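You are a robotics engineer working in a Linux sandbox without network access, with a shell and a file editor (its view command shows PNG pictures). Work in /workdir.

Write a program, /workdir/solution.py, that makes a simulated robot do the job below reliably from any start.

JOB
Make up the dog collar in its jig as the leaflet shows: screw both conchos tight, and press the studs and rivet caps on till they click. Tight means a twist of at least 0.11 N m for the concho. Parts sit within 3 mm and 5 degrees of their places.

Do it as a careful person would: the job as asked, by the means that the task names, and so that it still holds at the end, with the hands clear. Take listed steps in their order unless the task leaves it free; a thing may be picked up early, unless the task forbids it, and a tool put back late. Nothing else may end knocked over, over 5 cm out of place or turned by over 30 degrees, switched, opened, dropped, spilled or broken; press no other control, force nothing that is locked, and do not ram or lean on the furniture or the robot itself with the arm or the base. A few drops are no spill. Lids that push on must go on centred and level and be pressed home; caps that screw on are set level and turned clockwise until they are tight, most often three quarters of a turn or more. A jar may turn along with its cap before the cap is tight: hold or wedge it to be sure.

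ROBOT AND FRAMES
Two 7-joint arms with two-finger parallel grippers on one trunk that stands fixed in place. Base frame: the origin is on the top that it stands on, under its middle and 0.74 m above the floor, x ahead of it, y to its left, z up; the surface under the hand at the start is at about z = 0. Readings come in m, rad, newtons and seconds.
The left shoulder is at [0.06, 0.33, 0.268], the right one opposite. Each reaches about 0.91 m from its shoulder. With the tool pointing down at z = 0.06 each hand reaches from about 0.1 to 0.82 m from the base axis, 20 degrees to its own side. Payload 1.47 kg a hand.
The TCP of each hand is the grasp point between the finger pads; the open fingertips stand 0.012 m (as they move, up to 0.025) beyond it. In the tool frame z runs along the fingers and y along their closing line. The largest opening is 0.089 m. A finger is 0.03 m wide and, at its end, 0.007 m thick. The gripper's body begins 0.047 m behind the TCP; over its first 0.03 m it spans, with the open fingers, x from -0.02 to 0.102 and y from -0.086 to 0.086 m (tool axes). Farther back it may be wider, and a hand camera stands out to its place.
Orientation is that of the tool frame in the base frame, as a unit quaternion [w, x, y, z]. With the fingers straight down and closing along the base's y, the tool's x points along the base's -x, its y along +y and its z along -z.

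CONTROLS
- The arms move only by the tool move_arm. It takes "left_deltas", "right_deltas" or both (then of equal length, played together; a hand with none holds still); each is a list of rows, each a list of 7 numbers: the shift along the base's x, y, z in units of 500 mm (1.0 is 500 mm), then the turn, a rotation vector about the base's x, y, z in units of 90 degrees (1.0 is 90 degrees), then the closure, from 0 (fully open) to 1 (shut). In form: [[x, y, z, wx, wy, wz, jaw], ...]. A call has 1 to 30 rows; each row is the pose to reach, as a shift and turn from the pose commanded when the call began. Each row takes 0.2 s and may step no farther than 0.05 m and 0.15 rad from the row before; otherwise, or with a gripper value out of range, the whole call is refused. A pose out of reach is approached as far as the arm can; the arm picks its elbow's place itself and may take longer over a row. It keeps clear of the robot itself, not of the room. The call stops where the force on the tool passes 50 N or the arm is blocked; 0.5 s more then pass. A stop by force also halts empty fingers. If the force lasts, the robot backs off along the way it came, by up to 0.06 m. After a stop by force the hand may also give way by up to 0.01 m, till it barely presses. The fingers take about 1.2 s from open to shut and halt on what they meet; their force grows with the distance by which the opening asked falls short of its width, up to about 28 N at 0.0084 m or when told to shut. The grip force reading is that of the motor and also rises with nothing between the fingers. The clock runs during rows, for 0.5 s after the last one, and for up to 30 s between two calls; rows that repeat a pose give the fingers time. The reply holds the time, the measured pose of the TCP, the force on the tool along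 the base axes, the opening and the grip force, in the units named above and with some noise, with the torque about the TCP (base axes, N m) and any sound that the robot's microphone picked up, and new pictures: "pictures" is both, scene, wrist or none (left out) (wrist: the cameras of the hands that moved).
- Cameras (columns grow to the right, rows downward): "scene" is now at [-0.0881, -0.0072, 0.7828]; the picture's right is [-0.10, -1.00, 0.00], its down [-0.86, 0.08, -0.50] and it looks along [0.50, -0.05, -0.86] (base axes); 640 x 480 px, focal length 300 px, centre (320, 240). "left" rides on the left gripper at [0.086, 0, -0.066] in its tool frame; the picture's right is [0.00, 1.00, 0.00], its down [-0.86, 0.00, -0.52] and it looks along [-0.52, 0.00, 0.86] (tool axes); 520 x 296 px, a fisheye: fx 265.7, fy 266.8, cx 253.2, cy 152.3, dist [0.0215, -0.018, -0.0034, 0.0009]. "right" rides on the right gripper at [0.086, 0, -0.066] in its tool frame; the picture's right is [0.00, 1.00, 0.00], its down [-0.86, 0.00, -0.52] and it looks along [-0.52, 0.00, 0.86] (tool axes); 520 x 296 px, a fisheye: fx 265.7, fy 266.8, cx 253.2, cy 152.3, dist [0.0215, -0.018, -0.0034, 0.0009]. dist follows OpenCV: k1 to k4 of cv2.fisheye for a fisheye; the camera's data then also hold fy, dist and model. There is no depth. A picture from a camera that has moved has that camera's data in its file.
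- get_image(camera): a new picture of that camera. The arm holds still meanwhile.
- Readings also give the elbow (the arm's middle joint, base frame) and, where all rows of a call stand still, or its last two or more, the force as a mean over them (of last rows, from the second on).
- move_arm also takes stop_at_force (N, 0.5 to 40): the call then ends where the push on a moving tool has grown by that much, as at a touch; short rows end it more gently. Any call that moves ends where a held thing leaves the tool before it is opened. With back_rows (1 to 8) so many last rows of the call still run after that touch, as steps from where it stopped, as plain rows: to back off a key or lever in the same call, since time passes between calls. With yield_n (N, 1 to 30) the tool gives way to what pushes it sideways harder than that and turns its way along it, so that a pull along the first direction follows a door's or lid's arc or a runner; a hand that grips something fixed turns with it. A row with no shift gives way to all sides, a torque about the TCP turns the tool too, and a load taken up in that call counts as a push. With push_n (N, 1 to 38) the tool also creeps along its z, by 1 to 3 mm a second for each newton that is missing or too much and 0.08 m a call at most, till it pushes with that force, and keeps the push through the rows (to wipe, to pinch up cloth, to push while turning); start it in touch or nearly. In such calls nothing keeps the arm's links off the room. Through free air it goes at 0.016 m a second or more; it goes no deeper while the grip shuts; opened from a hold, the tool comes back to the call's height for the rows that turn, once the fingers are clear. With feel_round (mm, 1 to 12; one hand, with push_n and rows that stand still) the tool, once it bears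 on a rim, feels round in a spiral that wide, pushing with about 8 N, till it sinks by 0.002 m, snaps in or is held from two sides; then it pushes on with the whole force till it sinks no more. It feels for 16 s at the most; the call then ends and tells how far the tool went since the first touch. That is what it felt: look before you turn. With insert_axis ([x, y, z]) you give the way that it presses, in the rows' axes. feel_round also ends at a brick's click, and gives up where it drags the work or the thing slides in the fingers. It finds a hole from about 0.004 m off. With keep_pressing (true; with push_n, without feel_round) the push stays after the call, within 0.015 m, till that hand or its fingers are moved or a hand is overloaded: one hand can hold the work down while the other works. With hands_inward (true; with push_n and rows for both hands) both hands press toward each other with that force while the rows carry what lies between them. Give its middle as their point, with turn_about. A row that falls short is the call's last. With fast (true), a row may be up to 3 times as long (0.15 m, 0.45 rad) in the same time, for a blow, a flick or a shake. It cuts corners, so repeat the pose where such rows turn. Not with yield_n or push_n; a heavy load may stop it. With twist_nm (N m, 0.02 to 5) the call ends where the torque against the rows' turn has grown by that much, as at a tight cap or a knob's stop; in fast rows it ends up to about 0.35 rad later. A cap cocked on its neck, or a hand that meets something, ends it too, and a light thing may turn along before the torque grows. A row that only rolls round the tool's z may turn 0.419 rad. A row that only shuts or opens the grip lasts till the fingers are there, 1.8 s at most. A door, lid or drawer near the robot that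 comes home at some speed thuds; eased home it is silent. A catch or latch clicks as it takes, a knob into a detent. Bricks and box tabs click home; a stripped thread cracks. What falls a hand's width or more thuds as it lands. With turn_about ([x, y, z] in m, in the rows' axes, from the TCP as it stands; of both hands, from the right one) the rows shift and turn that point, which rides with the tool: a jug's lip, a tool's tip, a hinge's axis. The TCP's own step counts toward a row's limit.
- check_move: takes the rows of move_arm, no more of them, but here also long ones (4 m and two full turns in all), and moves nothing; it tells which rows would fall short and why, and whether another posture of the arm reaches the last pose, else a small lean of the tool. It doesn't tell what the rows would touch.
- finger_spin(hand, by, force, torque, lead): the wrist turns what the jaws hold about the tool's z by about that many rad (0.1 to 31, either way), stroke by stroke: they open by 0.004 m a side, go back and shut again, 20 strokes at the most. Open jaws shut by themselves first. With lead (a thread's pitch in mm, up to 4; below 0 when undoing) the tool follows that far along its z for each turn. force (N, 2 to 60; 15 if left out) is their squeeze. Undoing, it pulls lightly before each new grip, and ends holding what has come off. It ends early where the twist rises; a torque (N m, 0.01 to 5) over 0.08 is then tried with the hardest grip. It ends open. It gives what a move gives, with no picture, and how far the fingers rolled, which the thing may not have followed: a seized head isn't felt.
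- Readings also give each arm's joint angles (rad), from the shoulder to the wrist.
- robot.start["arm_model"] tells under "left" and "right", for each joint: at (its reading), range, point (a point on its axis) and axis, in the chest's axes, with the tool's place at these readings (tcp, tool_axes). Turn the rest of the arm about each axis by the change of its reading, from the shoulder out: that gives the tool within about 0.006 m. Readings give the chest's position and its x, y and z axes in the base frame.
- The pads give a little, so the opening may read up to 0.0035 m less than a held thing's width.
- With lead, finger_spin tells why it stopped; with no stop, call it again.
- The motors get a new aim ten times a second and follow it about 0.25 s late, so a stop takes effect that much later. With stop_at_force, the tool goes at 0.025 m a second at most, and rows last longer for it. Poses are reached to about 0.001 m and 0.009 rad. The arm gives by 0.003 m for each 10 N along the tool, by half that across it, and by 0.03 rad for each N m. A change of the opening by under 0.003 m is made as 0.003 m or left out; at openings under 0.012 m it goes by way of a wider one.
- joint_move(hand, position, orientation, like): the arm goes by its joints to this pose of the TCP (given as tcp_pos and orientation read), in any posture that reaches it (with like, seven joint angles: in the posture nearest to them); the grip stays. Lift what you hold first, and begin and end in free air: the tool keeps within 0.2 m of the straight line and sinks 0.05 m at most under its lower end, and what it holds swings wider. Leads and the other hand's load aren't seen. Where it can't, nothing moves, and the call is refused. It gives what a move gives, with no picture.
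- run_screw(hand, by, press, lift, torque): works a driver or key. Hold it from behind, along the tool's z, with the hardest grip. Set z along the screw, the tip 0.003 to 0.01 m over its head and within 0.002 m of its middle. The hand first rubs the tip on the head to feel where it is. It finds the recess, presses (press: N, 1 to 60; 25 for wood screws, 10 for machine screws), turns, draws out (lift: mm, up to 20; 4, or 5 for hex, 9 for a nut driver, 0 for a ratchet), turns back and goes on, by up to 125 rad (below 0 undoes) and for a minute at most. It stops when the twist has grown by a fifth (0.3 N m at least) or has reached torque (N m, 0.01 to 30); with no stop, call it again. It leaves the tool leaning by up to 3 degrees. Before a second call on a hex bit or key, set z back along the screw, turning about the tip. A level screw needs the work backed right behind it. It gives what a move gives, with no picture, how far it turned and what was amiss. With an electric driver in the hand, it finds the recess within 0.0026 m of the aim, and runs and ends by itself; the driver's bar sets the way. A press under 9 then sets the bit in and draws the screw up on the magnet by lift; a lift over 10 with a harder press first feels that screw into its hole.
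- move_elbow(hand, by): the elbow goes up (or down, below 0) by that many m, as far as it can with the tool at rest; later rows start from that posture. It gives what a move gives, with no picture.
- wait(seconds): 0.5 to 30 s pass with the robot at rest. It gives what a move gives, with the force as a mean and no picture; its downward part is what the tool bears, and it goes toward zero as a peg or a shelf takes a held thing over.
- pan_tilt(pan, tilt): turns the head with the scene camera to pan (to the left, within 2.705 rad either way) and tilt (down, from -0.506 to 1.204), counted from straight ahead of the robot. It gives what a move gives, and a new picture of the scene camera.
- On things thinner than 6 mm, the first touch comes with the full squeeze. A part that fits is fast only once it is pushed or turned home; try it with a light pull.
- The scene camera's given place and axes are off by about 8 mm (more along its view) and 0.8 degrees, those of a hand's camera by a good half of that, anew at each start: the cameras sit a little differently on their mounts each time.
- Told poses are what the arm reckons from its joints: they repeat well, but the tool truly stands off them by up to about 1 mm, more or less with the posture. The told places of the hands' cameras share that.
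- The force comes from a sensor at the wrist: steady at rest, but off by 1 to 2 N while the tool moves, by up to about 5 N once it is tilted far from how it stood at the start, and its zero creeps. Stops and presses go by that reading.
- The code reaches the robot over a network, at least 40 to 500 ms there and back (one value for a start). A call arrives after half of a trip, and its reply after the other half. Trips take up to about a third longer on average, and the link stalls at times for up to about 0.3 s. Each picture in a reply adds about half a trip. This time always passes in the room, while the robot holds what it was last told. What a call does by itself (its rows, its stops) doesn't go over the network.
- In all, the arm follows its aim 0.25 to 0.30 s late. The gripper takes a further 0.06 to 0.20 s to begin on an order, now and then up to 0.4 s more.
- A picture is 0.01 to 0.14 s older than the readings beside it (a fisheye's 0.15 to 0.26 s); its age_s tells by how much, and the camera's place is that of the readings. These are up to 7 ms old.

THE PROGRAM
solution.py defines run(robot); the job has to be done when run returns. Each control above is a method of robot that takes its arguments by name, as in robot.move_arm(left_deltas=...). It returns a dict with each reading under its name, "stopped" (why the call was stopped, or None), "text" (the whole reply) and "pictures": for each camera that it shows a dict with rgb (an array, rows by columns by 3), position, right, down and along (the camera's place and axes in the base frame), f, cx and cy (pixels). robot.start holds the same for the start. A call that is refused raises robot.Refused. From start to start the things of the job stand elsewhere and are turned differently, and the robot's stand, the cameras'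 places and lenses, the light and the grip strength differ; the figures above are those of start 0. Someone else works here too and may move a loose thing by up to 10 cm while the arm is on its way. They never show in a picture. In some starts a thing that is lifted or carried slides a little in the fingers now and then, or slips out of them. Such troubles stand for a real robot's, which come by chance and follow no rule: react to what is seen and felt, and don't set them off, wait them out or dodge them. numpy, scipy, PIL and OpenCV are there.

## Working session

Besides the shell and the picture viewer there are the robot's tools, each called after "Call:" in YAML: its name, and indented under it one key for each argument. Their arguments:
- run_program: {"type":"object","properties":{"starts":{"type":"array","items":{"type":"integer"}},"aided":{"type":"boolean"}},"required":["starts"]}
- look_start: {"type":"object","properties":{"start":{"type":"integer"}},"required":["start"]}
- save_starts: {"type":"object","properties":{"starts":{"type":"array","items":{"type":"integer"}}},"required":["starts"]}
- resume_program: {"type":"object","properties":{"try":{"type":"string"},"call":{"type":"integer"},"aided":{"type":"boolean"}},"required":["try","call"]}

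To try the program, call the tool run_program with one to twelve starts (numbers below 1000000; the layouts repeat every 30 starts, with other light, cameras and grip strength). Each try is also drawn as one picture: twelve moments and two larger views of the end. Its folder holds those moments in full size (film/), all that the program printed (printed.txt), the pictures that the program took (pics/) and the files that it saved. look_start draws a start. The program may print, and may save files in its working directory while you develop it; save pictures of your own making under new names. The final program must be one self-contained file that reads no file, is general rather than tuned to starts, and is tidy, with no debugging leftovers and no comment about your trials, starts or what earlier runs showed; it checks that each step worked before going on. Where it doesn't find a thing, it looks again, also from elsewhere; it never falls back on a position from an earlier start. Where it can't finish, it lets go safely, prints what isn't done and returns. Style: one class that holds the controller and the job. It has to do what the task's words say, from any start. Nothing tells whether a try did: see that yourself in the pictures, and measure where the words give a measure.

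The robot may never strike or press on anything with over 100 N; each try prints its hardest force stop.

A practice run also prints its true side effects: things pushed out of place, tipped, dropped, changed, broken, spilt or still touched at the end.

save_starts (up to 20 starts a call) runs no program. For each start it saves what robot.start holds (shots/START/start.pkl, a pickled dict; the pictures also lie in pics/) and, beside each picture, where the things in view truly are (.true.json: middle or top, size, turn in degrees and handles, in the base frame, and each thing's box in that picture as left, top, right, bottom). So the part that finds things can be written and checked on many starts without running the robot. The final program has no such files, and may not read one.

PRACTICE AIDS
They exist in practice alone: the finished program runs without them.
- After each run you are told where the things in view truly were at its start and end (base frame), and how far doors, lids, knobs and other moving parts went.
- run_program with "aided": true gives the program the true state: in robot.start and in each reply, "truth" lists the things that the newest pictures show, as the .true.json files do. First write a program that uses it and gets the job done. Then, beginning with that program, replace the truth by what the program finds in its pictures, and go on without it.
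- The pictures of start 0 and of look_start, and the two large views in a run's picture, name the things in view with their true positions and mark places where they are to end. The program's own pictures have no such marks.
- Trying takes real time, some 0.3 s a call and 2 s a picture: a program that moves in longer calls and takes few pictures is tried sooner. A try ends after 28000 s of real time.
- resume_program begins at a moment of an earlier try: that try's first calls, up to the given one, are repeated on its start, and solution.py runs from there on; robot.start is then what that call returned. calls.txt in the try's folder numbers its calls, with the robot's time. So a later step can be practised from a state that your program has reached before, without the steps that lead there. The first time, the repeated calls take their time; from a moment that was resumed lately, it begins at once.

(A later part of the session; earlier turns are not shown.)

```bash
cd /workdir && cat dev/core_b.py | head -520
```

```text
class CollarMaker:
    """Works with one hand at a time; a step that goes wrong raises RuntimeError and is tried afresh."""

    def __init__(self, robot):
        self.robot = robot
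        self.state = robot.start
        self.arms = robot.start['arm_model']
        self.chest = np.array(robot.start['chest position']) * 1000
        self.hand, self.aim, self.opening = None, None, FULL_OPENING
        self.mounts = {hand: np.zeros(6) for hand in HANDS}
        self.board = self.leaflet = self.grip = None
        self.strap = make_flat('strap', 0)
        self.flats = [self.strap, make_flat('plate', 0)]
        self.flats += [make_flat('rosette' if letter == 'B' else 'tab', y) for y, letter, _ in POSTS if letter in 'BC']
        self.posts = [SimpleNamespace(name=f'{FASTENERS[letter][0]} on post {number}', kind=FASTENERS[letter][0],
                                      seat=STRAP_TOP + FASTENERS[letter][1], place=(COLLAR[0], COLLAR[1] + y, tip),
                                      letter=letter, covered=False, done=False)
                      for number, (y, letter, tip) in enumerate(POSTS, 1)]
        self.parts, self.spools, self.troubles = [], [], []
        self.clicked, self.setbacks = False, 0
        self.random = np.random.default_rng(0)

    # Readings and kinematics

    def pose(self):
        w, x, y, z = self.state[self.hand + '_orientation']
        return np.array(self.state[self.hand + '_tcp_pos']) * 1000, Rotation.from_quat([x, y, z, w]).as_matrix()

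    def joints(self, hand):
        return np.array(self.state[hand + '_joint angles'])

    def width(self):
        return self.state[self.hand + '_width'] * 1000

    def shoulder(self, hand):
        return self.chest + np.array(self.arms[hand]['point'][0]) * 1000

    def kinematics(self, hand, postures):
        """TCP, tool axes, and each joint's point and axis for a stack of postures."""
        arm = self.arms[hand]
        turn = np.tile(np.eye(3), (len(postures), 1, 1))
        shift = np.tile(self.chest, (len(postures), 1))
        points, axes = [], []
        for point, axis, angle in zip(np.array(arm['point']) * 1000, np.array(arm['axis']), (postures - arm['at']).T):
            points.append(turn @ point + shift)
            axes.append(turn @ axis)
            turn = turn @ rotation(np.outer(angle, axis))
            shift = points[-1] - turn @ point
        tcp = turn @ (np.array(arm['tcp']) * 1000) + shift
        return tcp, turn @ np.array(arm['tool_axes']).T, np.stack(points, 1), np.stack(axes, 1)

    def solve(self, hand, positions, axes, seeds):
        """Postures for a stack of poses, the elbow as upright as the joint limits allow; NaN if none."""
        low, high = (np.array(self.arms[hand]['range']) + np.outer(JOINT_MARGINS, [1, -1])).T
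        postures = np.array(seeds, float)
        for step in range(30):
            tcp, tool, points, hinges = self.kinematics(hand, postures)
            error = np.c_[(positions - tcp) / 300, Rotation.from_matrix(axes @ tool.swapaxes(1, 2)).as_rotvec()]
            jacobian = np.concatenate([np.cross(hinges, tcp[:, None] - points) / 300, hinges], 2)
            beyond = np.clip(postures, low, high) - postures
            pull, stiffness = beyond.copy(), (beyond != 0) + 1e-4
            if step < 24:
                pull[:, 2] -= 2e-3 * postures[:, 2]
                stiffness[:, 2] += 2e-3
            change = np.linalg.solve(jacobian @ jacobian.swapaxes(1, 2) + stiffness[:, None] * np.eye(7),
                                     jacobian @ error[..., None] + pull[..., None])[..., 0]
            postures += change * np.minimum(1, 0.4 / (np.abs(change).max(1, keepdims=True) + 1e-9))
        postures[(np.abs(error).max(1) > 5e-3) | (np.abs(beyond).max(1) > 0.01)] = np.nan
        return postures

    def postures(self, hand, positions, axes):
        """The handiest posture for each pose and how awkward it is (infinite where there is none)."""
        positions, axes = np.asarray(positions, float), np.asarray(axes, float)
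        reach = positions - 240 * axes[:, :, 2] - self.shoulder(hand)
        bearing = np.arctan2(reach[:, 1], reach[:, 0]) * self.arms[hand]['axis'][0][2]
        best, cost = np.full((len(positions), 7), np.nan), np.full(len(positions), np.inf)
        for swing, wrist in ((0, 0), (0, 1.3), (0, -1.3), (0.8, 0), (-0.8, 0), (1.6, 1.6), (-1.6, -1.6)):
            todo = np.flatnonzero(cost > 0.6)
            if not len(todo):
                break
            seeds = np.tile([0.0, 0.1, swing, 2.3, wrist, 0.7 + abs(wrist) / 2, 0.0], (len(todo), 1))
            seeds[:, 0] = bearing[todo] - swing
            _, tool, _, hinges = self.kinematics(hand, seeds)
            seeds[:, 6] = np.arctan2(np.sum(np.cross(tool[:, :, 1], axes[todo, :, 1]) * hinges[:, 6], 1),
                                     np.sum(tool[:, :, 1] * axes[todo, :, 1], 1))
            found = self.solve(hand, positions[todo], axes[todo], seeds)
            awkward = (2 * np.abs(found[:, 2]) + 0.3 * np.abs(found[:, 4]) + 2 * np.maximum(1.2 - found[:, 3], 0)
                       + 8 * np.maximum(0.2 - found[:, 5], 0) + 4 * np.maximum(np.abs(found[:, 6]) - 2.7, 0))
            better = awkward < cost[todo]
            best[todo[better]], cost[todo[better]] = found[better], awkward[better]
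        return best, cost

    def forearm_gap(self, hand, postures, prisms):
        points = self.kinematics(hand, postures)[2]
        forearm = points[:, [5]] + np.array([0, 0.25, 0.5])[:, None] * (points[:, [3]] - points[:, [5]])
        return clearance(forearm, np.full(3, 60.0), prisms)

    def choose(self, positions, axes, costs):
        """The hand, the index and the posture of the best of some poses, given their costs for each hand.

        After setbacks, chance has a say, so that what failed is not done the same way again.
        """
        prisms, best = self.obstacles(), (np.inf,)
        for hand in sorted(costs, key=lambda hand: hand != self.hand):
            cost = costs[hand] + self.random.exponential(0.01 + 0.4 * self.setbacks, len(positions))
            cost += 1.5 * (hand != self.hand)
            order = np.argsort(cost)[:480]
            for batch in np.array_split(order, 1 + len(order) // 80):
                batch = batch[cost[batch] < best[0] - 0.3]
                if not len(batch):
                    break
                postures, awkward = self.postures(hand, positions[batch], axes[batch])
                reached = np.isfinite(awkward)
                if reached.any():
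                    batch, postures = batch[reached], postures[reached]
                    total = cost[batch] + 2 * awkward[reached] + 0.3 * np.abs(postures - self.joints(hand)).max(1)
                    total[self.forearm_gap(hand, postures, prisms) < 8] = np.inf
                    if total.min() < best[0]:
                        best = total.min(), hand, batch[total.argmin()], postures[total.argmin()]
        if not np.isfinite(best[0]):
            raise RuntimeError('no hand can get there')
        return best[1:]

    # What is where

    def fixed_obstacles(self):
        """The table, the robot's own bases, the leaflet, the bench's far ends and the jig."""
        prisms = [[(0, 0, 0, 2000, 2000, 0, 0), (40, 0, 0, 0, 0, 55, 800)],
                  [(*self.shoulder(hand)[:2], 0, 0, 0, 65, 330) for hand in HANDS]]
        if self.board is not None:
            card = [(114 + 159 * share, 0, 0, 120, 222, 0, 265 * (share + 1 / 16)) for share in np.arange(16) / 16]
            jig = FIXTURES + [(x, y, 0, length, width, 0, top) for x, y, length, width, top in BLOCKS + RESTS]
            jig += [(*post.place[:2], 0, 0, 0, 2.5, post.place[2]) for post in self.posts]
            jig += [(*post.place[:2], 0, 0, 0, PROFILES[post.kind][1][1], post.seat - 2 * PROFILES[post.kind][0][0])
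                    for post in self.posts if post.covered]
            prisms += [placed_prisms(card, self.leaflet * [1, 1, 1, 1, 0, 0]), placed_prisms(jig, self.board)]
        return np.vstack(prisms)

    def obstacles(self, *left_out, bench=True):
        left_out = [id(thing) for thing in (*left_out, self.grip and self.grip.thing)]
        prisms = [self.fixed_obstacles()]
        if self.board is not None:
            prisms += [placed_prisms(BENCH_ENDS, self.board)] * bench
            prisms += [placed_prisms(flat.prisms, flat.pose) for flat in self.flats if id(flat) not in left_out]
        return np.vstack(prisms + [footprint(part) for part in self.parts + self.spools if id(part) not in left_out])

    def on_board(self, place):
        """The pose of a place on the board."""
        return np.r_[placed(place, self.board), self.board[3], 0, 0]

    # Moves

    def command(self, control, **arguments):
        try:
            self.state = getattr(self.robot, control)(**arguments)
        except self.robot.Refused as refusal:
            raise RuntimeError(f'{control} was refused: {refusal}') from None
        self.clicked |= 'snap' in self.state['text']
        if self.grip and ('left the tool' in (self.state['stopped'] or '') or self.width() < 4):
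            self.aim = self.pose()
            self.let_go()
            raise RuntimeError('the part slipped out of the fingers')
        return not self.state['stopped'] and 'out of reach' not in self.state['text']

    def move(self, position=None, axes=None, opening=None, speed=120.0, hold=0, **options):
        """Go straight to a pose; tells whether the move ran to its end."""
        start, start_axes = self.aim
        position = start if position is None else np.asarray(position, float)
        axes = start_axes if axes is None else axes
        if opening is not None:
            self.opening = float(np.clip(opening, 0, FULL_OPENING))
        shift = position - start
        turn = Rotation.from_matrix(axes @ start_axes.T).as_rotvec()
        count = int(np.clip(np.ceil(max(np.linalg.norm(shift) / (0.2 * speed), np.linalg.norm(turn) / 0.12)), 1, 24))
        rows = [[*(shift * share / 500), *(turn * share / (np.pi / 2)), 1 - self.opening / FULL_OPENING]
                for share in np.minimum(np.arange(1, count + hold + 1) / count, 1)]
        done = self.command('move_arm', **{self.hand + '_deltas': np.array(rows).tolist()}, **options)
        self.aim = (position, axes) if done and 'push_n' not in options else self.pose()
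        return done

    def steer(self, position, axes=None, **options):
        """Move on to a place, allowing for the error with which the last one was reached."""
        return self.move(position + np.clip(self.aim[0] - self.pose()[0], -1, 1) * [0.7, 0.7, 0], axes, **options)

    def rise(self, height):
        position = self.aim[0]
        if position[2] < height:
            self.move(at_height(position, height))

    def take_over(self, hand):
        self.hand = hand
        self.aim, self.opening = self.pose(), self.width()

    def travel(self, hand, position, axes, like):
        """Go to a pose in free air, in a posture like the given one, by a route that keeps clear of everything."""
        if hand != self.hand:
            if self.hand:
                self.park()
            self.take_over(hand)
        now, prisms = self.joints(hand), self.obstacles()
        posture = self.solve(hand, position[None], axes[None], [like])[0]
        if np.isnan(posture).any():
            raise RuntimeError(f'out of the reach of the {hand} arm')

        def gap(postures):
            tcp, tool, _, _ = self.kinematics(hand, postures)
            gaps = [hand_gap(tcp, tool, self.width(), prisms), self.forearm_gap(hand, postures, prisms)]
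            if self.grip:
                gaps.append(clearance(tcp[:, None] + self.grip.load @ tool.swapaxes(1, 2), 3.0, prisms))
            return np.min(gaps)

        seeds = np.array([now, posture, (now + posture) / 2])
        margin = min(12.0, gap(seeds[:2]) - 2)
        for height, limit in ((120, 900), (200, 350), (300, 330)):
            places, tools, _, _ = self.kinematics(hand, seeds)
            outward = (places - self.shoulder(hand)) * [1, 1, 0]
            places += outward * np.maximum(300 / np.linalg.norm(outward, axis=1, keepdims=True) - 1, 0)
            places[:, 0], places[:, 2] = np.minimum(places[:, 0], limit), np.maximum(places[:, 2], height)
            first, last, middle = zip(places, tools, self.solve(hand, places, tools, seeds))
            for vias in ([], [middle], [last], [first], [first, last], [first, middle, last]):
                route = vias + [(position, axes, posture)]
                corners = np.array([now] + [stop[2] for stop in route])
                if np.isfinite(corners).all() and margin <= gap(np.vstack([
                        np.linspace(a, b, 8 + int(14 * np.abs(b - a).max())) for a, b in zip(corners, corners[1:])])):
                    for stop in route:
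                        self.swing(*stop)
                    return
        raise RuntimeError(f'no clear route for the {hand} arm')

    def swing(self, position, axes, posture):
        x, y, z, w = Rotation.from_matrix(axes).as_quat().tolist()
        done = self.command('joint_move', hand=self.hand, position=(position / 1000).tolist(),
                            orientation=[w, x, y, z], like=posture.tolist())
        self.aim = (position, axes) if done else self.pose()
        if not done:
            raise RuntimeError(f'the {self.hand} arm was stopped on its way')

    def park(self):
        posture = np.array([*PARKED, np.clip(self.joints(self.hand)[6], -2.4, 2.4)])
        position, axes, _, _ = self.kinematics(self.hand, posture[None])
        self.travel(self.hand, position[0], axes[0], posture)
        self.hand = None

    # Looking

    def photograph(self, position=None, opening=None):
        self.move(position, opening=opening, hold=1, pictures='wrist')
        pictures = self.state['pictures']
        if self.hand not in pictures:
            self.command('get_image', camera=self.hand)
        return hand_view(self.state['pictures'][self.hand], self.pose()[0], self.width(), self.mounts[self.hand])

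    def shoot(self, hand, position, heading):
        """A picture from a given place."""
        axes = tool_axes(heading)
        self.travel(hand, position, axes, self.choose(position[None], axes[None], {hand: 0})[2])
        return self.photograph(opening=FULL_OPENING)

    def look_at(self, point, count, views=(), height=68):
        """The given views and so many more of a point, each from a new side."""
        grid = lattice(np.arange(12) * np.pi / 6, [-35, 0, 35], [-50, 0, 50], [0])
        axes = tool_axes(grid[:, 0])
        positions = at_height(point, max(point[2], 12) + height) + (axes @ grid[:, 1:, None])[..., 0]
        sights = unit(positions + axes @ CAMERA_AXES @ CAMERA_OFFSET - point)
        prisms = self.obstacles()
        others = prisms[[beside(point, prism) > 3 for prism in prisms]]
        hidden = np.maximum(9 - clearance(point + sights[:, None] * np.arange(15, 150, 8)[:, None], 1e-3, others), 0)
        base = np.where(hand_gap(positions, axes, FULL_OPENING, prisms) > 10, 0.4 * hidden, np.inf)
        views = list(views)
        for _ in range(count):
            alike = np.max([sights @ unit(view.origin - point) for view in views] + [0.7 + 0 * base], 0)
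            cost = base - 6 * np.arccos(np.minimum(alike, 1))
            hand, best, posture = self.choose(positions, axes, dict.fromkeys(HANDS, cost))
            self.travel(hand, positions[best], axes[best], posture)
            views.append(self.photograph(opening=FULL_OPENING))
        return views

    def overview(self):
        """Park both hands and find the board and the leaflet with the head's camera."""
        for hand in HANDS:
            self.take_over(hand)
            x, y, z = self.aim[0]
            self.move([min(x, 330), y, max(z, 330)], speed=200)
        for hand in HANDS:
            self.take_over(hand)
            self.park()
        rim, strap = rectangle(0, 0, *BOARD_SIZE, BOARD_TOP, 25), self.strap.look.rim[::3] + self.strap.rack
        for pan, tilt in self.random.normal((0, 1.1), (0.2, 0.03), (4, 2)) if self.setbacks else [(0, 1.1)]:
            self.command('pan_tilt', pan=float(pan), tilt=float(min(tilt, 1.2)))
            view = make_view(self.state['pictures']['scene'])
            yaws = np.arange(-0.3, 0.31, 0.04)
            board, plainness = find_rough(
                lambda poses: cover(view, rim, poses, 'board', 16) + cover(view, strap, poses, 'strap', 14)
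                - cover(view, strap, poses, 'board', 14), np.arange(160, 520, 8), np.arange(-280, 280, 8), yaws)
            if plainness > 0.6:
                self.board = board
                self.leaflet, _ = find_rough(lambda poses: cover(view, leaflet_card().rim, poses, 'paper', 14),
                                             board[0] + np.arange(130, 400, 8), board[1] + np.arange(-240, 240, 8),
                                             yaws, pitch=-np.arctan2(265, 159))
                for flat in self.flats:
                    flat.pose = self.on_board(flat.rack)
                return
        raise RuntimeError('the jig is not to be seen')

    def sweep(self, hand, across):
        """Pictures from the middle of the board to beyond its end on a hand's side."""
        side, views = np.sign(self.shoulder(hand)[1]), []
        for number, along in enumerate(range(-10, 440, 110)):
            position = placed([across - 40 * (number % 2), side * along, 150], self.board)
            try:
                views.append(self.shoot(hand, position, self.board[3] - side * np.pi / 2))
            except RuntimeError as setback:
                print(f'A view is left out: {setback}.')
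        return views

    def survey(self):
        """Calibrate both hands' cameras on the jig, and find everything on and around it."""
        self.overview()
        plate = self.flats[1]
        racked = joined((wood(), 0), (self.strap.look, self.strap.rack), (plate.look, plate.rack))
        seen = []
        for hand in HANDS:
            side = np.sign(self.shoulder(hand)[1])
            position = placed([25, 20 * side, 150], self.board)
            x, y, _ = position - self.shoulder(hand)
            views = [self.shoot(hand, position, np.arctan2(y, x) + side * turn) for turn in (2.4, 0.8, -0.8, -2.4)]
            views += self.sweep(hand, 70)
            for view in views:
                aim_view(view, np.zeros(6))
            self.mounts[hand], board, quality = fit_mount(racked, views[:7], self.board)
            if quality < 0.7:
                raise RuntimeError(f'the {hand} camera does not show the jig as expected')
            self.leaflet[:2] += (board - self.board)[:2]
            self.board = board
            for flat in self.flats:
                flat.pose = self.on_board(flat.rack)
            seen += [aim_view(view, self.mounts[hand]) for view in views]
        self.leaflet, _ = fit_drawings([leaflet_card()], seen, self.leaflet, [6, 14, 0, 0.015, 0, 0])
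        self.spools = self.find_spools(seen)
        self.take_stock(seen, placed([50, 0, 0], self.board), (240, 480))
        return True

    def find_spools(self, views):
        """The spools on the bench, by the rings of their tops."""
        rings = np.vstack([circle(0, 18.5, 16), circle(0, 7, 8)])
        steps, spools = np.arange(-170, 171, 3), []
        for view in views:
            tops = lattice(view.origin[0] + steps, view.origin[1] + steps, [44])
            strength = scan(lambda batch: match(view, rings + batch[:, None, None], 1 / len(rings), None, 1.2)[0], tops)
            for top in tops[peaks(strength.reshape(len(steps), -1), 0.55, 9).ravel()]:
                if beside(top, placed_prisms(FIXTURES, self.board)[0]) > 15 and all(
                        apart(top, spool.centre) > 25 for spool in spools):
                    spool = fit_part('spool', self.showing(views, top, self.fixed_obstacles()), top, 2, np.zeros(1), 1)
                    if spool.quality > 0.75:
                        spools.append(spool)
        return spools

    @staticmethod
    def showing(views, point, prisms):
        """The nearest views that show a point."""
        views = sorted(views, key=lambda view: np.linalg.norm(view.origin - point))
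        return [view for view in views if in_sight(view, point[None], prisms)[0]][:5] or views[:1]

    def take_stock(self, views, middle, reach):
        """Replace what is known of the small parts in a rectangle by what the views show there."""
        self.parts = [part for part in self.parts if (np.abs(part.centre - middle)[:2] > reach).any()]
        prisms = self.obstacles(bench=False)
        xs, ys = (middle[axis] + np.arange(-reach[axis] - 30, reach[axis] + 30, 1.5) for axis in (0, 1))
        plan = lattice(xs, ys, [7]).reshape(len(xs), len(ys), 3)
        board, collar = placed_prisms(FIXTURES[:2], self.board)
        on_strap = beside(plan, placed_prisms(self.strap.prisms, self.strap.pose)[0]) < -2
        plan[..., 2] += np.where(on_strap, self.strap.pose[2], BOARD_TOP * (beside(plan, board) < 0))
        within = (np.abs(plan - middle)[..., :2] <= np.add(reach, 4)).all(-1) & (on_strap | (beside(plan, collar) > 2))
        spots = []
        for view in views:
            pixels, near = project(view, plan), within & (np.linalg.norm(plan - view.origin, axis=-1) < 330)
            for kinds in (['cap'], ['concho', 'stud']):
                alike = sample(likeness(view, kinds[0]), pixels)
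                solid = cv2.morphologyEx(alike, cv2.MORPH_OPEN, np.ones((4, 4)), anchor=(1, 1))
                strength = smooth(solid, 2.8) - smooth(alike, 13)
                found = near & peaks(strength, 0.14, 7)
                if found.any():
                    found[found] = (in_sight(view, plan[found], prisms)
                                    & (clearance(plan[found][:, None] - 5 * UP, 0, prisms) > 3.5))
                    spots += [(*spot, kinds, view) for spot in zip(strength[found], plan[found])]
        tried = []
        for _, point, kinds, view in sorted(spots, key=lambda spot: -spot[0]):
            prisms = self.obstacles(bench=False)
            if all(apart(point, other) > 6 for other in tried) and in_sight(view, point[None], prisms)[0]:
                tried.append(point)
                showing, floors = self.showing(views, point, prisms), grounds(point, self.obstacles(*self.parts))
                fits = [fit_part(kind, showing, point, 4, floors) for kind in kinds]
                part = max(fits, key=lambda fit: fit.quality * np.sqrt(max(fit.score, 0)))
                if part.quality > 0.17 and all(beside(part.centre, footprint(other)) > 3 for other in self.parts):
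                    self.parts.append(part)

    def examine(self, part):
        """Look closely at a part, wherever it is now, until its pose is plain."""
        place, views = part.centre, []
        for count in (3, 1, 1):
            views = self.look_at(place, count, views)
            self.take_stock(views, place, (45, 45))
            found = [other for other in self.parts if other.kind == part.kind and apart(other.centre, place) < 45]
            if not found:
                self.take_stock(self.look_at(place, 3, height=150), place, (140, 140))
                raise RuntimeError(f'the {part.kind} is not where it was expected')
            part = min(found, key=lambda other: apart(other.centre, place))
            if part.doubt < 0.85 and part.quality > 0.42 and apart(part.centre, place) < 25:
                break
            place = part.centre
        part.views = views
        return part

    def register(self, views):
        """Find the board anew in views taken near the collar."""
        if self.strap.done:
            models = [joined((wood(), 0), (drawing('bright', self.strap.look.rim, 1.7), self.strap.seat))]
        else:
            models = [wood(), drawing('red', rectangle(COLLAR[0], -25, 19, 250, 16.5, 10), 4)]
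        for spread in (1, 5):
            board, quality = fit_drawings(models, views, self.board, np.array([1.5, 1.5, 0.6, 0.005, 0, 0]) * spread)
            if quality > 0.6:
                self.board = board
                for flat in self.flats:
                    if flat.done:
                        flat.pose = self.on_board(flat.seat)
                return
        raise RuntimeError('the jig is not where it was')

    def find_flat(self, flat):
        """Look at a flat part from two sides, and search around if it is not where it was."""
        for _ in range(2):
            views = self.look_at(flat.pose[:3], 2)
            turn = 0.015 if flat is self.strap else 0 if flat.name == 'rosette' else 0.06
            pose, quality = fit_drawings([flat.look], views, flat.pose, [2.5, 2.5, 2.5, turn, turn / 2, 0.04])
            if quality > 0.7:
                flat.pose = pose
                return views
            views = self.look_at(flat.pose[:3], 2, height=150)
            others = [other.pose for other in self.flats if other is not flat]
            steps = np.arange(-130, 131, 4)
            yaws = flat.pose[3] + ([0] if turn == 0 else np.arange(-12, 12) * turn * 4.4)
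            flat.pose, _ = find_rough(
                lambda poses: sum(cover(view, flat.look.rim[::3], poses, flat.name, 6) for view in views)
                * (apart(poses[:, None], np.array(others)).min(1) > 12),
                flat.pose[0] + steps, flat.pose[1] + steps, yaws, z=20)
            flat.pose, _ = fit_drawings([flat.look], views, flat.pose, [4, 4, 6, turn, turn, 0.1])
        raise RuntimeError(f'the {flat.name} is not to be seen')

    # Holding

    def close_on(self, position, axes, width):
        """Come down round a thing and shut the fingers on it."""
        self.move(position + 13 * UP, axes, hold=2)
        self.steer(position, axes, speed=15, hold=1, stop_at_force=7)
        if self.pose()[0][2] > position[2] + 2.5:
            raise RuntimeError('the fingers met something on their way down')
        self.move(opening=0)
        if not -4 < self.width() - width < 3:
            self.move(opening=width + 8, hold=2)
            raise RuntimeError('the fingers did not close on the part as planned')

    def let_go(self):
        """Open the fingers a little; what they held is taken to lie below them."""
        grip, self.grip = self.grip, None
        position, axes = self.pose()
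        centre = position + axes @ grip.centre
        floor = grounds(centre, self.fixed_obstacles())[-1]
        if hasattr(grip.thing, 'kind'):
            grip.thing.centre, grip.thing.axis = at_height(centre, floor + 8), axes @ grip.axis
        else:
            turned = Rotation.from_matrix(axes @ grip.frame).as_euler('ZXY')
            grip.thing.pose = np.r_[centre[:2], min(centre[2] - 2.5, floor + 10), turned[0], 0, 0]
        self.move(opening=grip.width + grip.margin, hold=3)

    def feel_onto(self, position, axes, above, entered):
        """Lower what is held over its post, trying round about until the TCP gets below a height."""
        for x, y in SEARCH:
            target = position + axes @ [x, y, 0]
            self.steer(at_height(target, above), axes, speed=30)
            self.steer(target, axes, speed=5, stop_at_force=4.5)
            if self.pose()[0][2] < entered:
                return True
            self.move(at_height(self.aim[0], above))
        return False

    # Flat parts

    def plan_flat(self, flat):
        """The hand, grip and turn with which a flat part is best taken to its seat."""
        grid = lattice(np.arange(len(flat.grips)), [2.5, 1.2, -0.3], [9, 5], flat.turns)
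        (heading, width, along), (_, sink, margin, turn) = flat.grips[grid[:, 0].astype(int)].T, grid.T
        local = np.c_[0 * along, along, fingertip(width) - flat.thickness - sink]
        positions, axes = placed(local, flat.pose), frame(flat.pose) @ tool_axes(heading)
        seats = self.on_board(flat.seat) + np.outer(turn, np.eye(6)[3])
        seat_axes = frame(seats) @ tool_axes(heading)
        targets = seats[:, :3] + (frame(seats) @ local[..., None])[..., 0] + np.outer(sink + 1, UP)
        prisms = self.obstacles(flat)
        gap = np.min([hand_gap(positions, axes, width + margin, prisms), hand_gap(positions, axes, width, prisms),
                      hand_gap(targets, seat_axes, width + 7, prisms)], 0)
        swivel = np.abs(np.angle(np.exp(1j * (seats[:, 3] - flat.pose[3]))))
        cost = (2 * (2.5 - sink) + 0.4 * (9 - margin) + 2 * np.maximum(4 - gap, 0) + swivel
                + 0.04 * np.abs(along - flat.grips[0, 2]))
        cost[gap < 1] = np.inf
        hand, best, posture = self.choose(positions, axes, {
            hand: cost + 2 * self.postures(hand, targets, seat_axes)[1] for hand in HANDS})
        tool = tool_axes(heading[best])
        grip = SimpleNamespace(thing=flat, width=width[best], margin=margin[best], lift=max(sink[best], 0) + 1,
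                               turn=turn[best], centre=-local[best] @ tool, frame=tool.T)
        grip.load = grip.centre + (flat.look.rim[:, 0] - flat.thickness * UP) @ tool
        return hand, posture, grip

    def take_flat(self, flat):
        hand, posture, grip = self.plan_flat(flat)

        def tool_pose():
            axes = frame(flat.pose) @ grip.frame.T
            return flat.pose[:3] - axes @ grip.centre, axes
```

```bash
cd /workdir && sed -n '520,$p' dev/core_b.py
```

```text
            return flat.pose[:3] - axes @ grip.centre, axes

        position, axes = tool_pose()
        self.travel(hand, position + 45 * UP, axes, posture)
        view = self.photograph(opening=FULL_OPENING)
        turn = 0 if flat.name == 'rosette' else 0.015
        pose, quality = fit_drawings([flat.look], [view], flat.pose, [1.5, 1.5, 0, turn, 0, 0])
        if quality < 0.6:
            raise RuntimeError(f'the {flat.name} has been moved')
        flat.pose = pose
        position, axes = tool_pose()
        self.move(position + 35 * UP, axes, grip.width + grip.margin, hold=4)
        self.close_on(position, axes, grip.width)
        grip.centre = (flat.pose[:3] - self.pose()[0]) @ axes * [1, 0, 1]
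        grip.source, self.grip = self.pose(), grip
        self.move(position + 8 * UP, speed=30)
        self.move(position + 32 * UP)

    def seat_flat(self, flat):
        """Carry the held flat part over its posts and let it down."""
        grip, hand = self.grip, self.hand

        def tool_pose():
            seat = self.on_board(flat.seat) + grip.turn * np.eye(6)[3]
            axes = frame(seat) @ grip.frame.T
            return seat[:3] - axes @ grip.centre, axes

        rise = max(tip for _, _, tip in POSTS) - (flat.seat[2] - flat.thickness)
        position, axes = tool_pose()
        hover = position + (rise + 16) * UP + frame(self.board) @ [45 * (flat is self.strap), 0, 0]
        self.travel(hand, hover, axes, self.choose(hover[None], axes[None], {hand: 0})[2])
        for _ in range(3):
            view = self.photograph(hover)
            self.register([view])
            guess = np.r_[view.tcp + view.tool @ grip.centre,
                          Rotation.from_matrix(view.tool @ grip.frame).as_euler('ZXY')]
            spread = [1.2, 1.2, 0.4, 0.008, 0.015, 0] if flat is self.strap else [1.2, 1.2, 0, 0.02, 0, 0]
            pose, quality = fit_drawings([flat.look], [view], guess, np.multiply(spread, [1, 1, 1, flat.name != 'rosette', 1, 1]))
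            if quality > 0.5:
                grip.centre, grip.frame = (pose[:3] - view.tcp) @ view.tool, view.tool.T @ frame(pose)
            position, axes = tool_pose()
            axes = axes @ view.tool.T @ self.aim[1]
            self.move(at_height(position, hover[2]), axes)
            if self.feel_onto(position + grip.lift * UP, axes, position[2] + rise + 2, position[2] + grip.lift + 1.5):
                self.let_go()
                self.rise(position[2] + 50)
                return
        raise RuntimeError(f'the {flat.name} does not go over the posts')

    def is_seated(self, flat):
        seat = self.on_board(flat.seat)
        ends = placed(flat.look.rim[:, 0], flat.pose)
        turn = np.abs(np.angle(np.exp(1j * (flat.pose[3] - seat[3] - np.array(flat.turns))))).min()
        return (apart(flat.pose, seat) < 2.5 and flat.pose[2] < seat[2] + 2 and ends[:, 2].max() < seat[2] + 4
                and (flat.name == 'rosette' or turn < (0.012 if flat is self.strap else 0.08)))

    def lay(self, flat):
        """One go at laying a flat part; tells whether it is seated."""
        if self.setbacks:
            self.find_flat(flat)
        if not self.is_seated(flat):
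            self.take_flat(flat)
            self.seat_flat(flat)
            self.register(self.find_flat(flat))
            if not self.is_seated(flat):
                raise RuntimeError(f'the {flat.name} is not seated')
        if flat.name == 'tab':
            self.straighten(flat)
        flat.done = True
        return True

    def straighten(self, flat):
        pass

    # Turned parts

    def post_poses(self, post, centre, width):
        """Poses of the TCP that hold an upright part, with this middle in the tool frame, home on a post."""
        headings = self.board[3] + np.arange(24) * np.pi / 12
        axes = tool_axes(headings)
        middle = placed(at_height(post.place, post.seat - PROFILES[post.kind][0][0] + 1), self.board)
        positions = middle - axes @ centre
        gap = hand_gap(positions, axes, width + 8, self.obstacles())
        return positions, axes, np.where(gap > 1.5, np.maximum(4.5 - gap, 0) + 2 * np.abs(np.cos(headings)), np.inf)

    def plan_part(self, part, post):
        """The best grip on a turned part: one that takes it to the post, or else one that sets it upright."""
        tilt, yaw = np.degrees(np.arccos(part.axis[2])), np.arctan2(part.axis[1], part.axis[0])
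        upright = tilt < 14
        axis = UP if upright else part.axis
        headings = np.arange(0, 360, 15) if upright or tilt > 172 else [0, 180, 15, -15, 165, 195, 30, -30, 90, -90]
        leans = [0] if upright else [-20, -15, -10, -5, 0, 5, 10, 20, 30]
        heading, lean, offset, depth, margin = lattice(
            yaw + np.radians(headings), np.radians(leans), [-12, -9, -4, 0, 4, 9, 12], [3, 4.5, 6, 9], [9, 5]).T
        axes = tool_axes(heading, lean)
        closing = axes[:, :, 1]
        skew = np.abs(closing @ axis)
        by_ends = skew > 0.7
        (bottom, _), (_, radius), (shoulder, _) = np.array(PROFILES[part.kind])[:3, :2]
        near, far = extent(part.kind, axis, closing), extent(part.kind, axis, -closing)
        width = np.where(by_ends, near + far, 2 * radius)
        band = np.where(by_ends, 0, (bottom + shoulder) / 2)
        point = part.centre + np.outer(band, axis) + closing * (by_ends * (near - far) / 2)[:, None]
        floor = part.centre[2] - extent(part.kind, axis, -UP)
        depth = np.minimum(depth, (point[:, 2] - floor - 1 - 15 * np.abs(np.sin(lean)) - offset * np.sin(lean))
                           / np.cos(lean))
        pad = np.c_[offset, 0 * offset, fingertip(width) - depth]
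        positions = point - (axes @ pad[..., None])[..., 0]
        held = np.where(by_ends[:, None], axis @ axes, unit(axis @ axes * [1, 0, 1]))
        centres = pad - held * band[:, None]
        line = pad[:, None] + held[:, None] * np.linspace(-0.5, 0.5, 7)[:, None] * (shoulder - bottom)
        inset = np.minimum(15 - np.abs(line[..., 0]), fingertip(width)[:, None] - line[..., 2])
        hold = np.clip(inset / 4, 0, 1).mean(1)
        opening = np.where(by_ends, width, 2 * np.maximum(near - band * (closing @ axis), far + band * (closing @ axis)))
        opening = opening + margin
        prisms = self.obstacles(part)
        gap = np.minimum(hand_gap(positions, axes, opening, prisms), hand_gap(positions, axes, width, prisms))
        cost = (8 * (1 - hold) + 3 * np.maximum(4.5 - gap, 0) + 0.4 * (9 - margin) + 2 * np.abs(lean)
                + np.where(by_ends, 6 + 12 * abs(axis[2]), 14 * skew) + 0.05 * np.abs(offset))
        cost[(gap < 1.2) | (hold < 0.25)] = np.inf
        staged = 8 + landing(part.kind, centres[:, None], held[:, None], width[:, None], LEANS)[1].min(1)
        direct, costs = {}, {}
        for hand in HANDS:
            direct[hand] = np.zeros(len(cost), bool)
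            if post and upright:
                targets, target_axes, hindrance = self.post_poses(post, [0, 0, fingertip(2 * radius) + bottom + 1], 2 * radius)
                if np.min(hindrance + 2 * self.postures(hand, targets, target_axes)[1]) < 4:
                    direct[hand] = np.abs(offset) < 5
            costs[hand] = cost + np.where(direct[hand], 0, staged)
        hand, best, posture = self.choose(positions, axes, costs)
        grip = SimpleNamespace(thing=part, width=width[best], margin=margin[best], opening=opening[best],
                               centre=centres[best], axis=held[best], load=centres[[best]], direct=direct[hand][best],
                               offset=positions[best] - part.centre, axes=axes[best])
        return hand, posture, grip

    def take_part(self, part, post):
        hand, posture, grip = self.plan_part(part, post)
        self.travel(hand, part.centre + grip.offset + 45 * UP, grip.axes, posture)
        view = self.photograph(opening=FULL_OPENING)
        pose = np.r_[part.centre, part.axis]
        pose = climb(lambda poses: part_match(part.kind, [view], poses, 0.5)[0] - 2 * apart(poses, pose) ** 2,
                     pose, [0.7, 0.7, 0, 0, 0, 0], 6, 50)
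        if part_match(part.kind, [view], pose[None], 0.5)[1][0] < 0.25:
            raise RuntimeError(f'the {part.kind} has been moved')
        position = pose[:3] + grip.offset
        self.move(position + 35 * UP, opening=grip.opening, hold=5)
        self.close_on(position, grip.axes, grip.width)
        grip.centre = grip.centre + (position - self.pose()[0]) @ grip.axes * [1, 0, 1]
        self.grip = grip
        self.move(position + 40 * UP, speed=80)

    def set_down(self):
        """Put the held turned part on a free spot of the board, as nearly upright as it gets."""
        grip, prisms = self.grip, self.obstacles()
        spots = placed(lattice(np.arange(-25, 96, 12), np.arange(-200, 201, 16), [BOARD_TOP]), self.board)
        room = clearance(spots[:, None], 0, prisms[prisms[:, 6] > spots[0, 2] + 2])
        roomy = np.argsort(0.01 * apart(spots, self.aim[0]) - np.minimum(room, 32) + 0.02 * np.abs(spots[:, 1]))[:40]
        heights, badness = landing(grip.thing.kind, grip.centre, grip.axis, grip.width, LEANS)
        spot, lean, heading = lattice(roomy, np.argsort(badness)[:6], np.arange(24) * np.pi / 12).T
        spot, lean = spot.astype(int), lean.astype(int)
        axes = tool_axes(heading, LEANS[lean])
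        positions = (spots[spot] - axes @ grip.centre) * [1, 1, 0] + np.outer(spots[spot, 2] + heights[lean], UP)
        gap = hand_gap(positions, axes, grip.width + 12, prisms[np.abs(prisms[:, 6] - spots[0, 2]) > 1])
        cost = (badness[lean] + 0.25 * np.maximum(32 - room[spot], 0) + 0.5 * np.maximum(10 - gap, 0)
                + 0.003 * apart(positions, self.aim[0]))
        cost[(gap < 4) | (room[spot] < 16)] = np.inf
        hand, best, posture = self.choose(positions, axes, {self.hand: cost})
        self.travel(hand, positions[best] + 35 * UP, axes[best], posture)
        self.move(positions[best] + 7 * UP, hold=1)
        error = np.clip(self.aim[0] - self.pose()[0], -1, 1)
        self.move(positions[best] + error, speed=10, hold=1, stop_at_force=8)
        grip.margin = 12
        self.let_go()
        self.move(positions[best] + 45 * UP, speed=80)

    def put_on(self, post):
        """Carry the held upright part to its post and slip it on."""
        grip, kind = self.grip, post.kind
        positions, axes, cost = self.post_poses(post, grip.centre, grip.width)
        hand, best, posture = self.choose(positions, axes, {self.hand: cost})
        axes, half = axes[best], -PROFILES[kind][0][0]
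        hover = positions[best] + 26 * UP
        self.travel(hand, hover, axes, posture)
        for _ in range(2):
            view = self.photograph(hover)
            self.register([view])

            def poses(changes):
                return np.c_[view.tcp + (grip.centre + changes * [1, 0, 0]) @ view.tool.T,
                             -tilted(changes[:, 1], 0) @ view.tool.T]

            change = climb(lambda changes: part_match(kind, [view], poses(changes), 0.5)[0]
                           - 2 * changes[:, 0] ** 2 - 100 * changes[:, 1] ** 2, np.zeros(3), [1, 0.05, 0], 6, 50)
            grip.centre = grip.centre + change * [1, 0, 0]
            tip = placed(post.place, self.board)
            touch = tip + half * UP - axes @ grip.centre
            depth = tip[2] - self.board[2] - post.seat - 0.5
            if self.feel_onto(touch - depth * UP, axes, touch[2] + 2, touch[2] - 1.7):
                post.axis = self.pose()[0] + axes @ grip.centre
                post.covered = True
                self.parts = [part for part in self.parts if part is not grip.thing]
                self.let_go()
                return
        raise RuntimeError(f'the {kind} does not go onto its post')

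    def press(self, post):
        """Press a stud or cap down with the shut fingertips until it clicks."""
        axes = self.aim[1]
        top = at_height(post.axis, self.board[2] + post.seat - 2 * PROFILES[post.kind][0][0] + fingertip(0))
        top += axes[:, 1] * 3.5
        self.move(top + 16 * UP - axes[:, 1] * 3.5)
        self.move(top + 10 * UP, opening=0, hold=6)
        self.steer(top - 1.5 * UP, speed=10, stop_at_force=4)
        touched = self.pose()[0][2] > top[2] - 1.2 or self.state['stopped']
        for force in (16, 26, 36) * bool(touched):
            if not self.clicked:
                self.move(push_n=force, hold=5)
        self.move(at_height(self.aim[0], top[2] + 30))
        return self.clicked

    def screw(self, post):
        """Turn a concho down until it takes the twist asked for."""
        middle = at_height(post.axis, self.board[2] + post.seat + 4.5 + fingertip(25))
        self.move(middle + 3 * UP)
        tight = False
        for _ in range(4):
            self.steer(middle, speed=20, hold=1)
            self.command('finger_spin', hand=self.hand, by=30, force=20, torque=TIGHT, lead=0.5)
            self.take_over(self.hand)
            tight = 'torque asked for' in self.state['text']
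            if tight:
                break
            middle[2] = max(self.aim[0][2], middle[2] - 1)
        self.move(self.aim[0] + 40 * UP)
        return tight

    def stands_on(self, post):
        """Whether a post's part is seen on it; if not, look for it round about."""
        middle = placed(at_height(post.place, post.seat - PROFILES[post.kind][0][0]), self.board)
        post.covered = False
        views = self.look_at(middle, 3)
        part = fit_part(post.kind, views, middle, 2, self.board[2] + post.seat + np.arange(0, 5, 1.5))
        post.covered = part.quality > 0.35 and apart(part.centre, middle) < 2.5 and part.axis[2] > 0.9
        if post.covered:
            post.axis = part.centre
            positions, axes, cost = self.post_poses(post, [0, 0, fingertip(25)], 25)
            hand, best, posture = self.choose(positions + 30 * UP, axes, dict.fromkeys(HANDS, cost))
            self.travel(hand, positions[best] + 30 * UP, axes[best], posture)
            self.move(opening=34, hold=4)
        else:
            self.take_stock(views, middle, (70, 70))
        return post.covered

    def next_part(self, kind):
        """The part of a kind that promises the least trouble; searches the bench anew if none is known."""
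        for across in (None, 30, 130):
            if across is not None:
                views = [view for hand in HANDS for view in self.sweep(hand, across)]
                self.take_stock(views, placed([50, 0, 0], self.board), (280, 480))
            parts = [part for part in self.parts if part.kind == kind]
            if parts:
                return min(parts, key=lambda part: 150 * sum(apart(part.centre, place) < 12 for place in self.troubles)
                           + 200 * (part.axis[2] < 0.9) + 300 * (part.quality < 0.45) + apart(part.centre, self.aim[0]))
        raise RuntimeError(f'no {kind} is to be seen')

    def fasten(self, post):
        """One go at a post's stud, cap or concho; tells whether it is fast."""
        if not (post.covered and self.stands_on(post)):
            part = self.examine(self.next_part(post.kind))
            self.troubles.append(part.centre)
            self.take_part(part, post)
            if not self.grip.direct:
                self.set_down()
                return False
            self.clicked = False
            self.put_on(post)
        post.done = self.screw(post) if post.kind == 'concho' else self.press(post)
        if not post.done:
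            raise RuntimeError(f'the {post.name} is not fast')
        return True

    # The job

    def recover(self):
        """Put down whatever is held and lift the hand clear."""
        if self.grip and hasattr(self.grip.thing, 'kind'):
            self.rise(90)
            self.set_down()
        elif self.grip:
            position, axes = self.grip.source
            self.rise(position[2] + 32)
            self.travel(self.hand, position + 32 * UP, axes, self.joints(self.hand))
            self.move(position + 8 * UP)
            self.move(position, speed=8, stop_at_force=5)
            self.let_go()
        if self.hand:
            self.rise(85)

    def persist(self, step, *things, goes=6):
        """Repeat a step until it reports success."""
        self.setbacks = 0
        for _ in range(goes):
            try:
                if self.grip:
                    self.recover()
                if step(*things):
                    return True
            except RuntimeError as setback:
                print(f'Setback: {setback}.')
                self.setbacks += 1
                try:
                    self.recover()
                except RuntimeError as further:
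                    print(f'Setback: {further}.')
        return False

    def work(self):
        """The steps in the leaflet's order; a step whose footing is missing is left out."""
        if not (self.persist(self.survey, goes=3) and self.persist(self.lay, self.strap)):
            return
        for post in sorted(self.posts, key=lambda post: post.letter):
            under = [flat for flat in self.flats[1:] if post.letter != 'D' and apart(flat.seat, post.place) < 30]
            if all(flat.done or self.persist(self.lay, flat) for flat in under):
                self.persist(self.fasten, post, goes=14)

    def run(self):
        self.work()
        try:
            if self.grip:
                self.move(at_height(self.aim[0], 30), speed=25, stop_at_force=5)
                self.let_go()
            if self.hand:
                self.rise(100)
                self.park()
        except RuntimeError as setback:
            print(f'Setback: {setback}.')
        missing = [thing.name for thing in self.flats + self.posts if not thing.done]
        print('Not done: ' + ', '.join(missing) + '.' if missing else 'The collar is made up.')


def run(robot):
    CollarMaker(robot).run()
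```

```bash
cd /workdir && cat dev/rec.py dev/dv2.py dev/patch.py dev/mont.py solution.py; ls runs | tail -5; ls runs/$(ls runs | tail -1); head -c 1500 shots/0/pics/000_scene.true.json
```

```text
import pickle, time, numpy as np
class Rec:
    """dev only: records every call and reply"""
    def __init__(s,r):
        s._r=r; s.start=r.start; s.Refused=r.Refused; s.f=open('rec.pkl','wb'); s.n=0; s.truth=r.start.get('truth')
        pickle.dump(('start',{},r.start),s.f)
    def __getattr__(s,name):
        fn=getattr(s._r,name)
        def call(**kw):
            try: o=fn(**kw)
            except s.Refused as e:
                pickle.dump((name,kw,{'refused':str(e)}),s.f); s.f.flush(); raise
            s.n+=1
            if o.get('truth'): s.truth=o['truth']
            pickle.dump((name,kw,o),s.f); s.f.flush()
            return o
        return call
def load(path):
    out=[]
    with open(path,'rb') as f:
        while True:
            try: out.append(pickle.load(f))
            except EOFError: return out
"""dev helpers for core"""
from data import *
from core import *
import core
from mont import mont
RUNS=['011_start59']+[f'012_start{s}' for s in (30,32,33,34,37,40,42,46,47,51,57,58)]
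KIND={'rivet cap':'cap','concho':'concho','cone stud':'stud'}
def mv(v,mount=np.zeros(6)):
    h=v['cam']
    if h=='scene': w=make_view(v['pic'])
    else: w=hand_view(v['pic'],np.array(v['state'][h+'_tcp_pos'])*1000,v['state'][h+'_width']*1000,mount)
    w.tag=v['tag']; w.truth=v['truth']; w.hand=h; return w
def board_truth(D): return np.r_[np.array([t['centre'] for t in D['views'][0]['truth'] if t['name']=='tan face strap'][0][:2])*1000-[83,0],0,0,0,0]
def draw(view,segs=None,w=None,scale=2,im=None,col=(0,255,255),mask=False):
    if im is None:
        im=cv2.resize(view.rgb[...,::-1].clip(0,255).astype(np.uint8),None,fx=scale,fy=scale,interpolation=cv2.INTER_CUBIC)
        if mask:
            cs,_=cv2.findContours(cv2.resize(view.clear,None,fx=scale,fy=scale).round().astype(np.uint8),cv2.RETR_LIST,cv2.CHAIN_APPROX_NONE); cv2.drawContours(im,cs,-1,(0,0,255),1)
    if segs is not None:
        e=(project(view,segs)+0.5+0.5j)*scale-0.5-0.5j
        for k,(a,b) in enumerate(e):
            if w is None or w[k]>0.01:
                if abs(a)<5000 and abs(b)<5000: cv2.line(im,(int(a.real*16),int(a.imag*16)),(int(b.real*16),int(b.imag*16)),col,1,cv2.LINE_AA,4)
    return im
def tent_truth(D):
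    for v in [dict(truth=D['start_truth'])]+D['views']:
        for t in v['truth']:
            if 'leaflet' in t['name']: return np.r_[np.array(t['centre'][:2])*1000,0,np.radians(t['yaw']+90),0,0]
class F:
    def __init__(s,p): s.p=p; s.s=open(p).read()
    def rep(s,a,b,n=1):
        assert s.s.count(a)==n,(s.s.count(a),a); s.s=s.s.replace(a,b)
    def span(s,a,b,new):
        i=s.s.index(a); j=s.s.index(b,i) if b else len(s.s); s.s=s.s[:i]+new+s.s[j:]
    def save(s): open(s.p,'w').write(s.s)
A=F('/workdir/dev/core_a.py'); B=F('/workdir/dev/core_b.py')
def done():
    A.save(); B.save(); open('/workdir/dev/core.py','w').write(A.s+B.s)
import sys,cv2,numpy as np,os
def mont(files,out,cols=2,scale=2,crop=None):
    ims=[]
    for f in files:
        im=cv2.imread(f) if isinstance(f,str) else f.copy()
        if crop: im=im[crop[1]:crop[3],crop[0]:crop[2]]
        im=cv2.resize(im,None,fx=scale,fy=scale,interpolation=cv2.INTER_CUBIC)
        if isinstance(f,str): cv2.putText(im,os.path.basename(f)[:-4],(3,14),0,0.5,(0,255,255),1)
        ims.append(im)
    H=max(i.shape[0] for i in ims);W=max(i.shape[1] for i in ims)
    ims=[cv2.copyMakeBorder(i,0,H-i.shape[0]+2,0,W-i.shape[1]+2,cv2.BORDER_CONSTANT) for i in ims]
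    while len(ims)%cols: ims.append(np.zeros_like(ims[0]))
    cv2.imwrite(out,np.vstack([np.hstack(ims[i:i+cols]) for i in range(0,len(ims),cols)]))
if __name__=='__main__':
    out,cols,scale=sys.argv[1],int(sys.argv[2]),float(sys.argv[3])
    a=sys.argv[4:];crop=None
    if ',' in a[0]: crop=[int(v) for v in a[0].split(',')];a=a[1:]
    mont(a,out,cols,scale,crop)
import sys; sys.path.insert(0,'/workdir/dev')
from t4 import run
012_start57
012_start58
013_start33
013_start57
013_start59
calls.txt
data.pkl
film
film.png
log.txt
pics
printed.txt
solution.py
{"time_s": 0.0, "things": [{"name": "tan face strap", "centre": [0.363, -0.055, 0.024], "size": [0.4, 0.033, 0.004], "yaw": -90.0, "tilt": 0, "foot_top_z": [0.022, 0.026], "box": [248, 228, 385, 250]}, {"name": "brass collar plate", "centre": [0.288, 0.02, 0.022], "size": [0.072, 0.022, 0.002], "yaw": -90.0, "tilt": 0, "foot_top_z": [0.021, 0.023], "box": [280, 259, 306, 269]}, {"name": "red rosette", "centre": [0.288, -0.155, 0.023], "size": [0.036, 0.036, 0.003], "yaw": -90.0, "tilt": 0, "foot_top_z": [0.021, 0.024], "box": [348, 253, 360, 264]}, {"name": "red rosette", "centre": [0.288, -0.215, 0.023], "size": [0.036, 0.036, 0.003], "yaw": -90.0, "tilt": 0, "foot_top_z": [0.021, 0.024], "box": [369, 251, 381, 262]}, {"name": "lead ring tab", "centre": [0.361, 0.207, 0.036], "size": [0.04, 0.028, 0.03], "yaw": -90.0, "tilt": 0, "foot_top_z": [0.021, 0.051], "box": [218, 241, 234, 251]}, {"name": "rivet cap", "centre": [0.412, -0.116, 0.006], "size": [0.013, 0.013, 0.012], "yaw": 85.0, "tilt": 0, "foot_top_z": [0.0, 0.012]}, {"name": "rivet cap", "centre": [0.32, 0.012, 0.018], "size": [0.013, 0.013, 0.012], "yaw": 167.0, "tilt": 0, "foot_top_z": [0.012, 0.024]}, {"name": "concho", "centre": [0.412, 0.069, 0.007], "size":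 [0.025, 0.025, 0.014], "yaw": -167.0, "tilt": 0, "foot_top_z": [0.0, 0.014], "box": [270, 227, 279, 235]}, {"name": "concho", "centre": [0.393, -0.396, 0.013], "size": [0.025, 0.025, 0.014], "yaw": 108.0, "tilt": 38, "foot_top_z": [-0.003, 0.028], "box": [4
```

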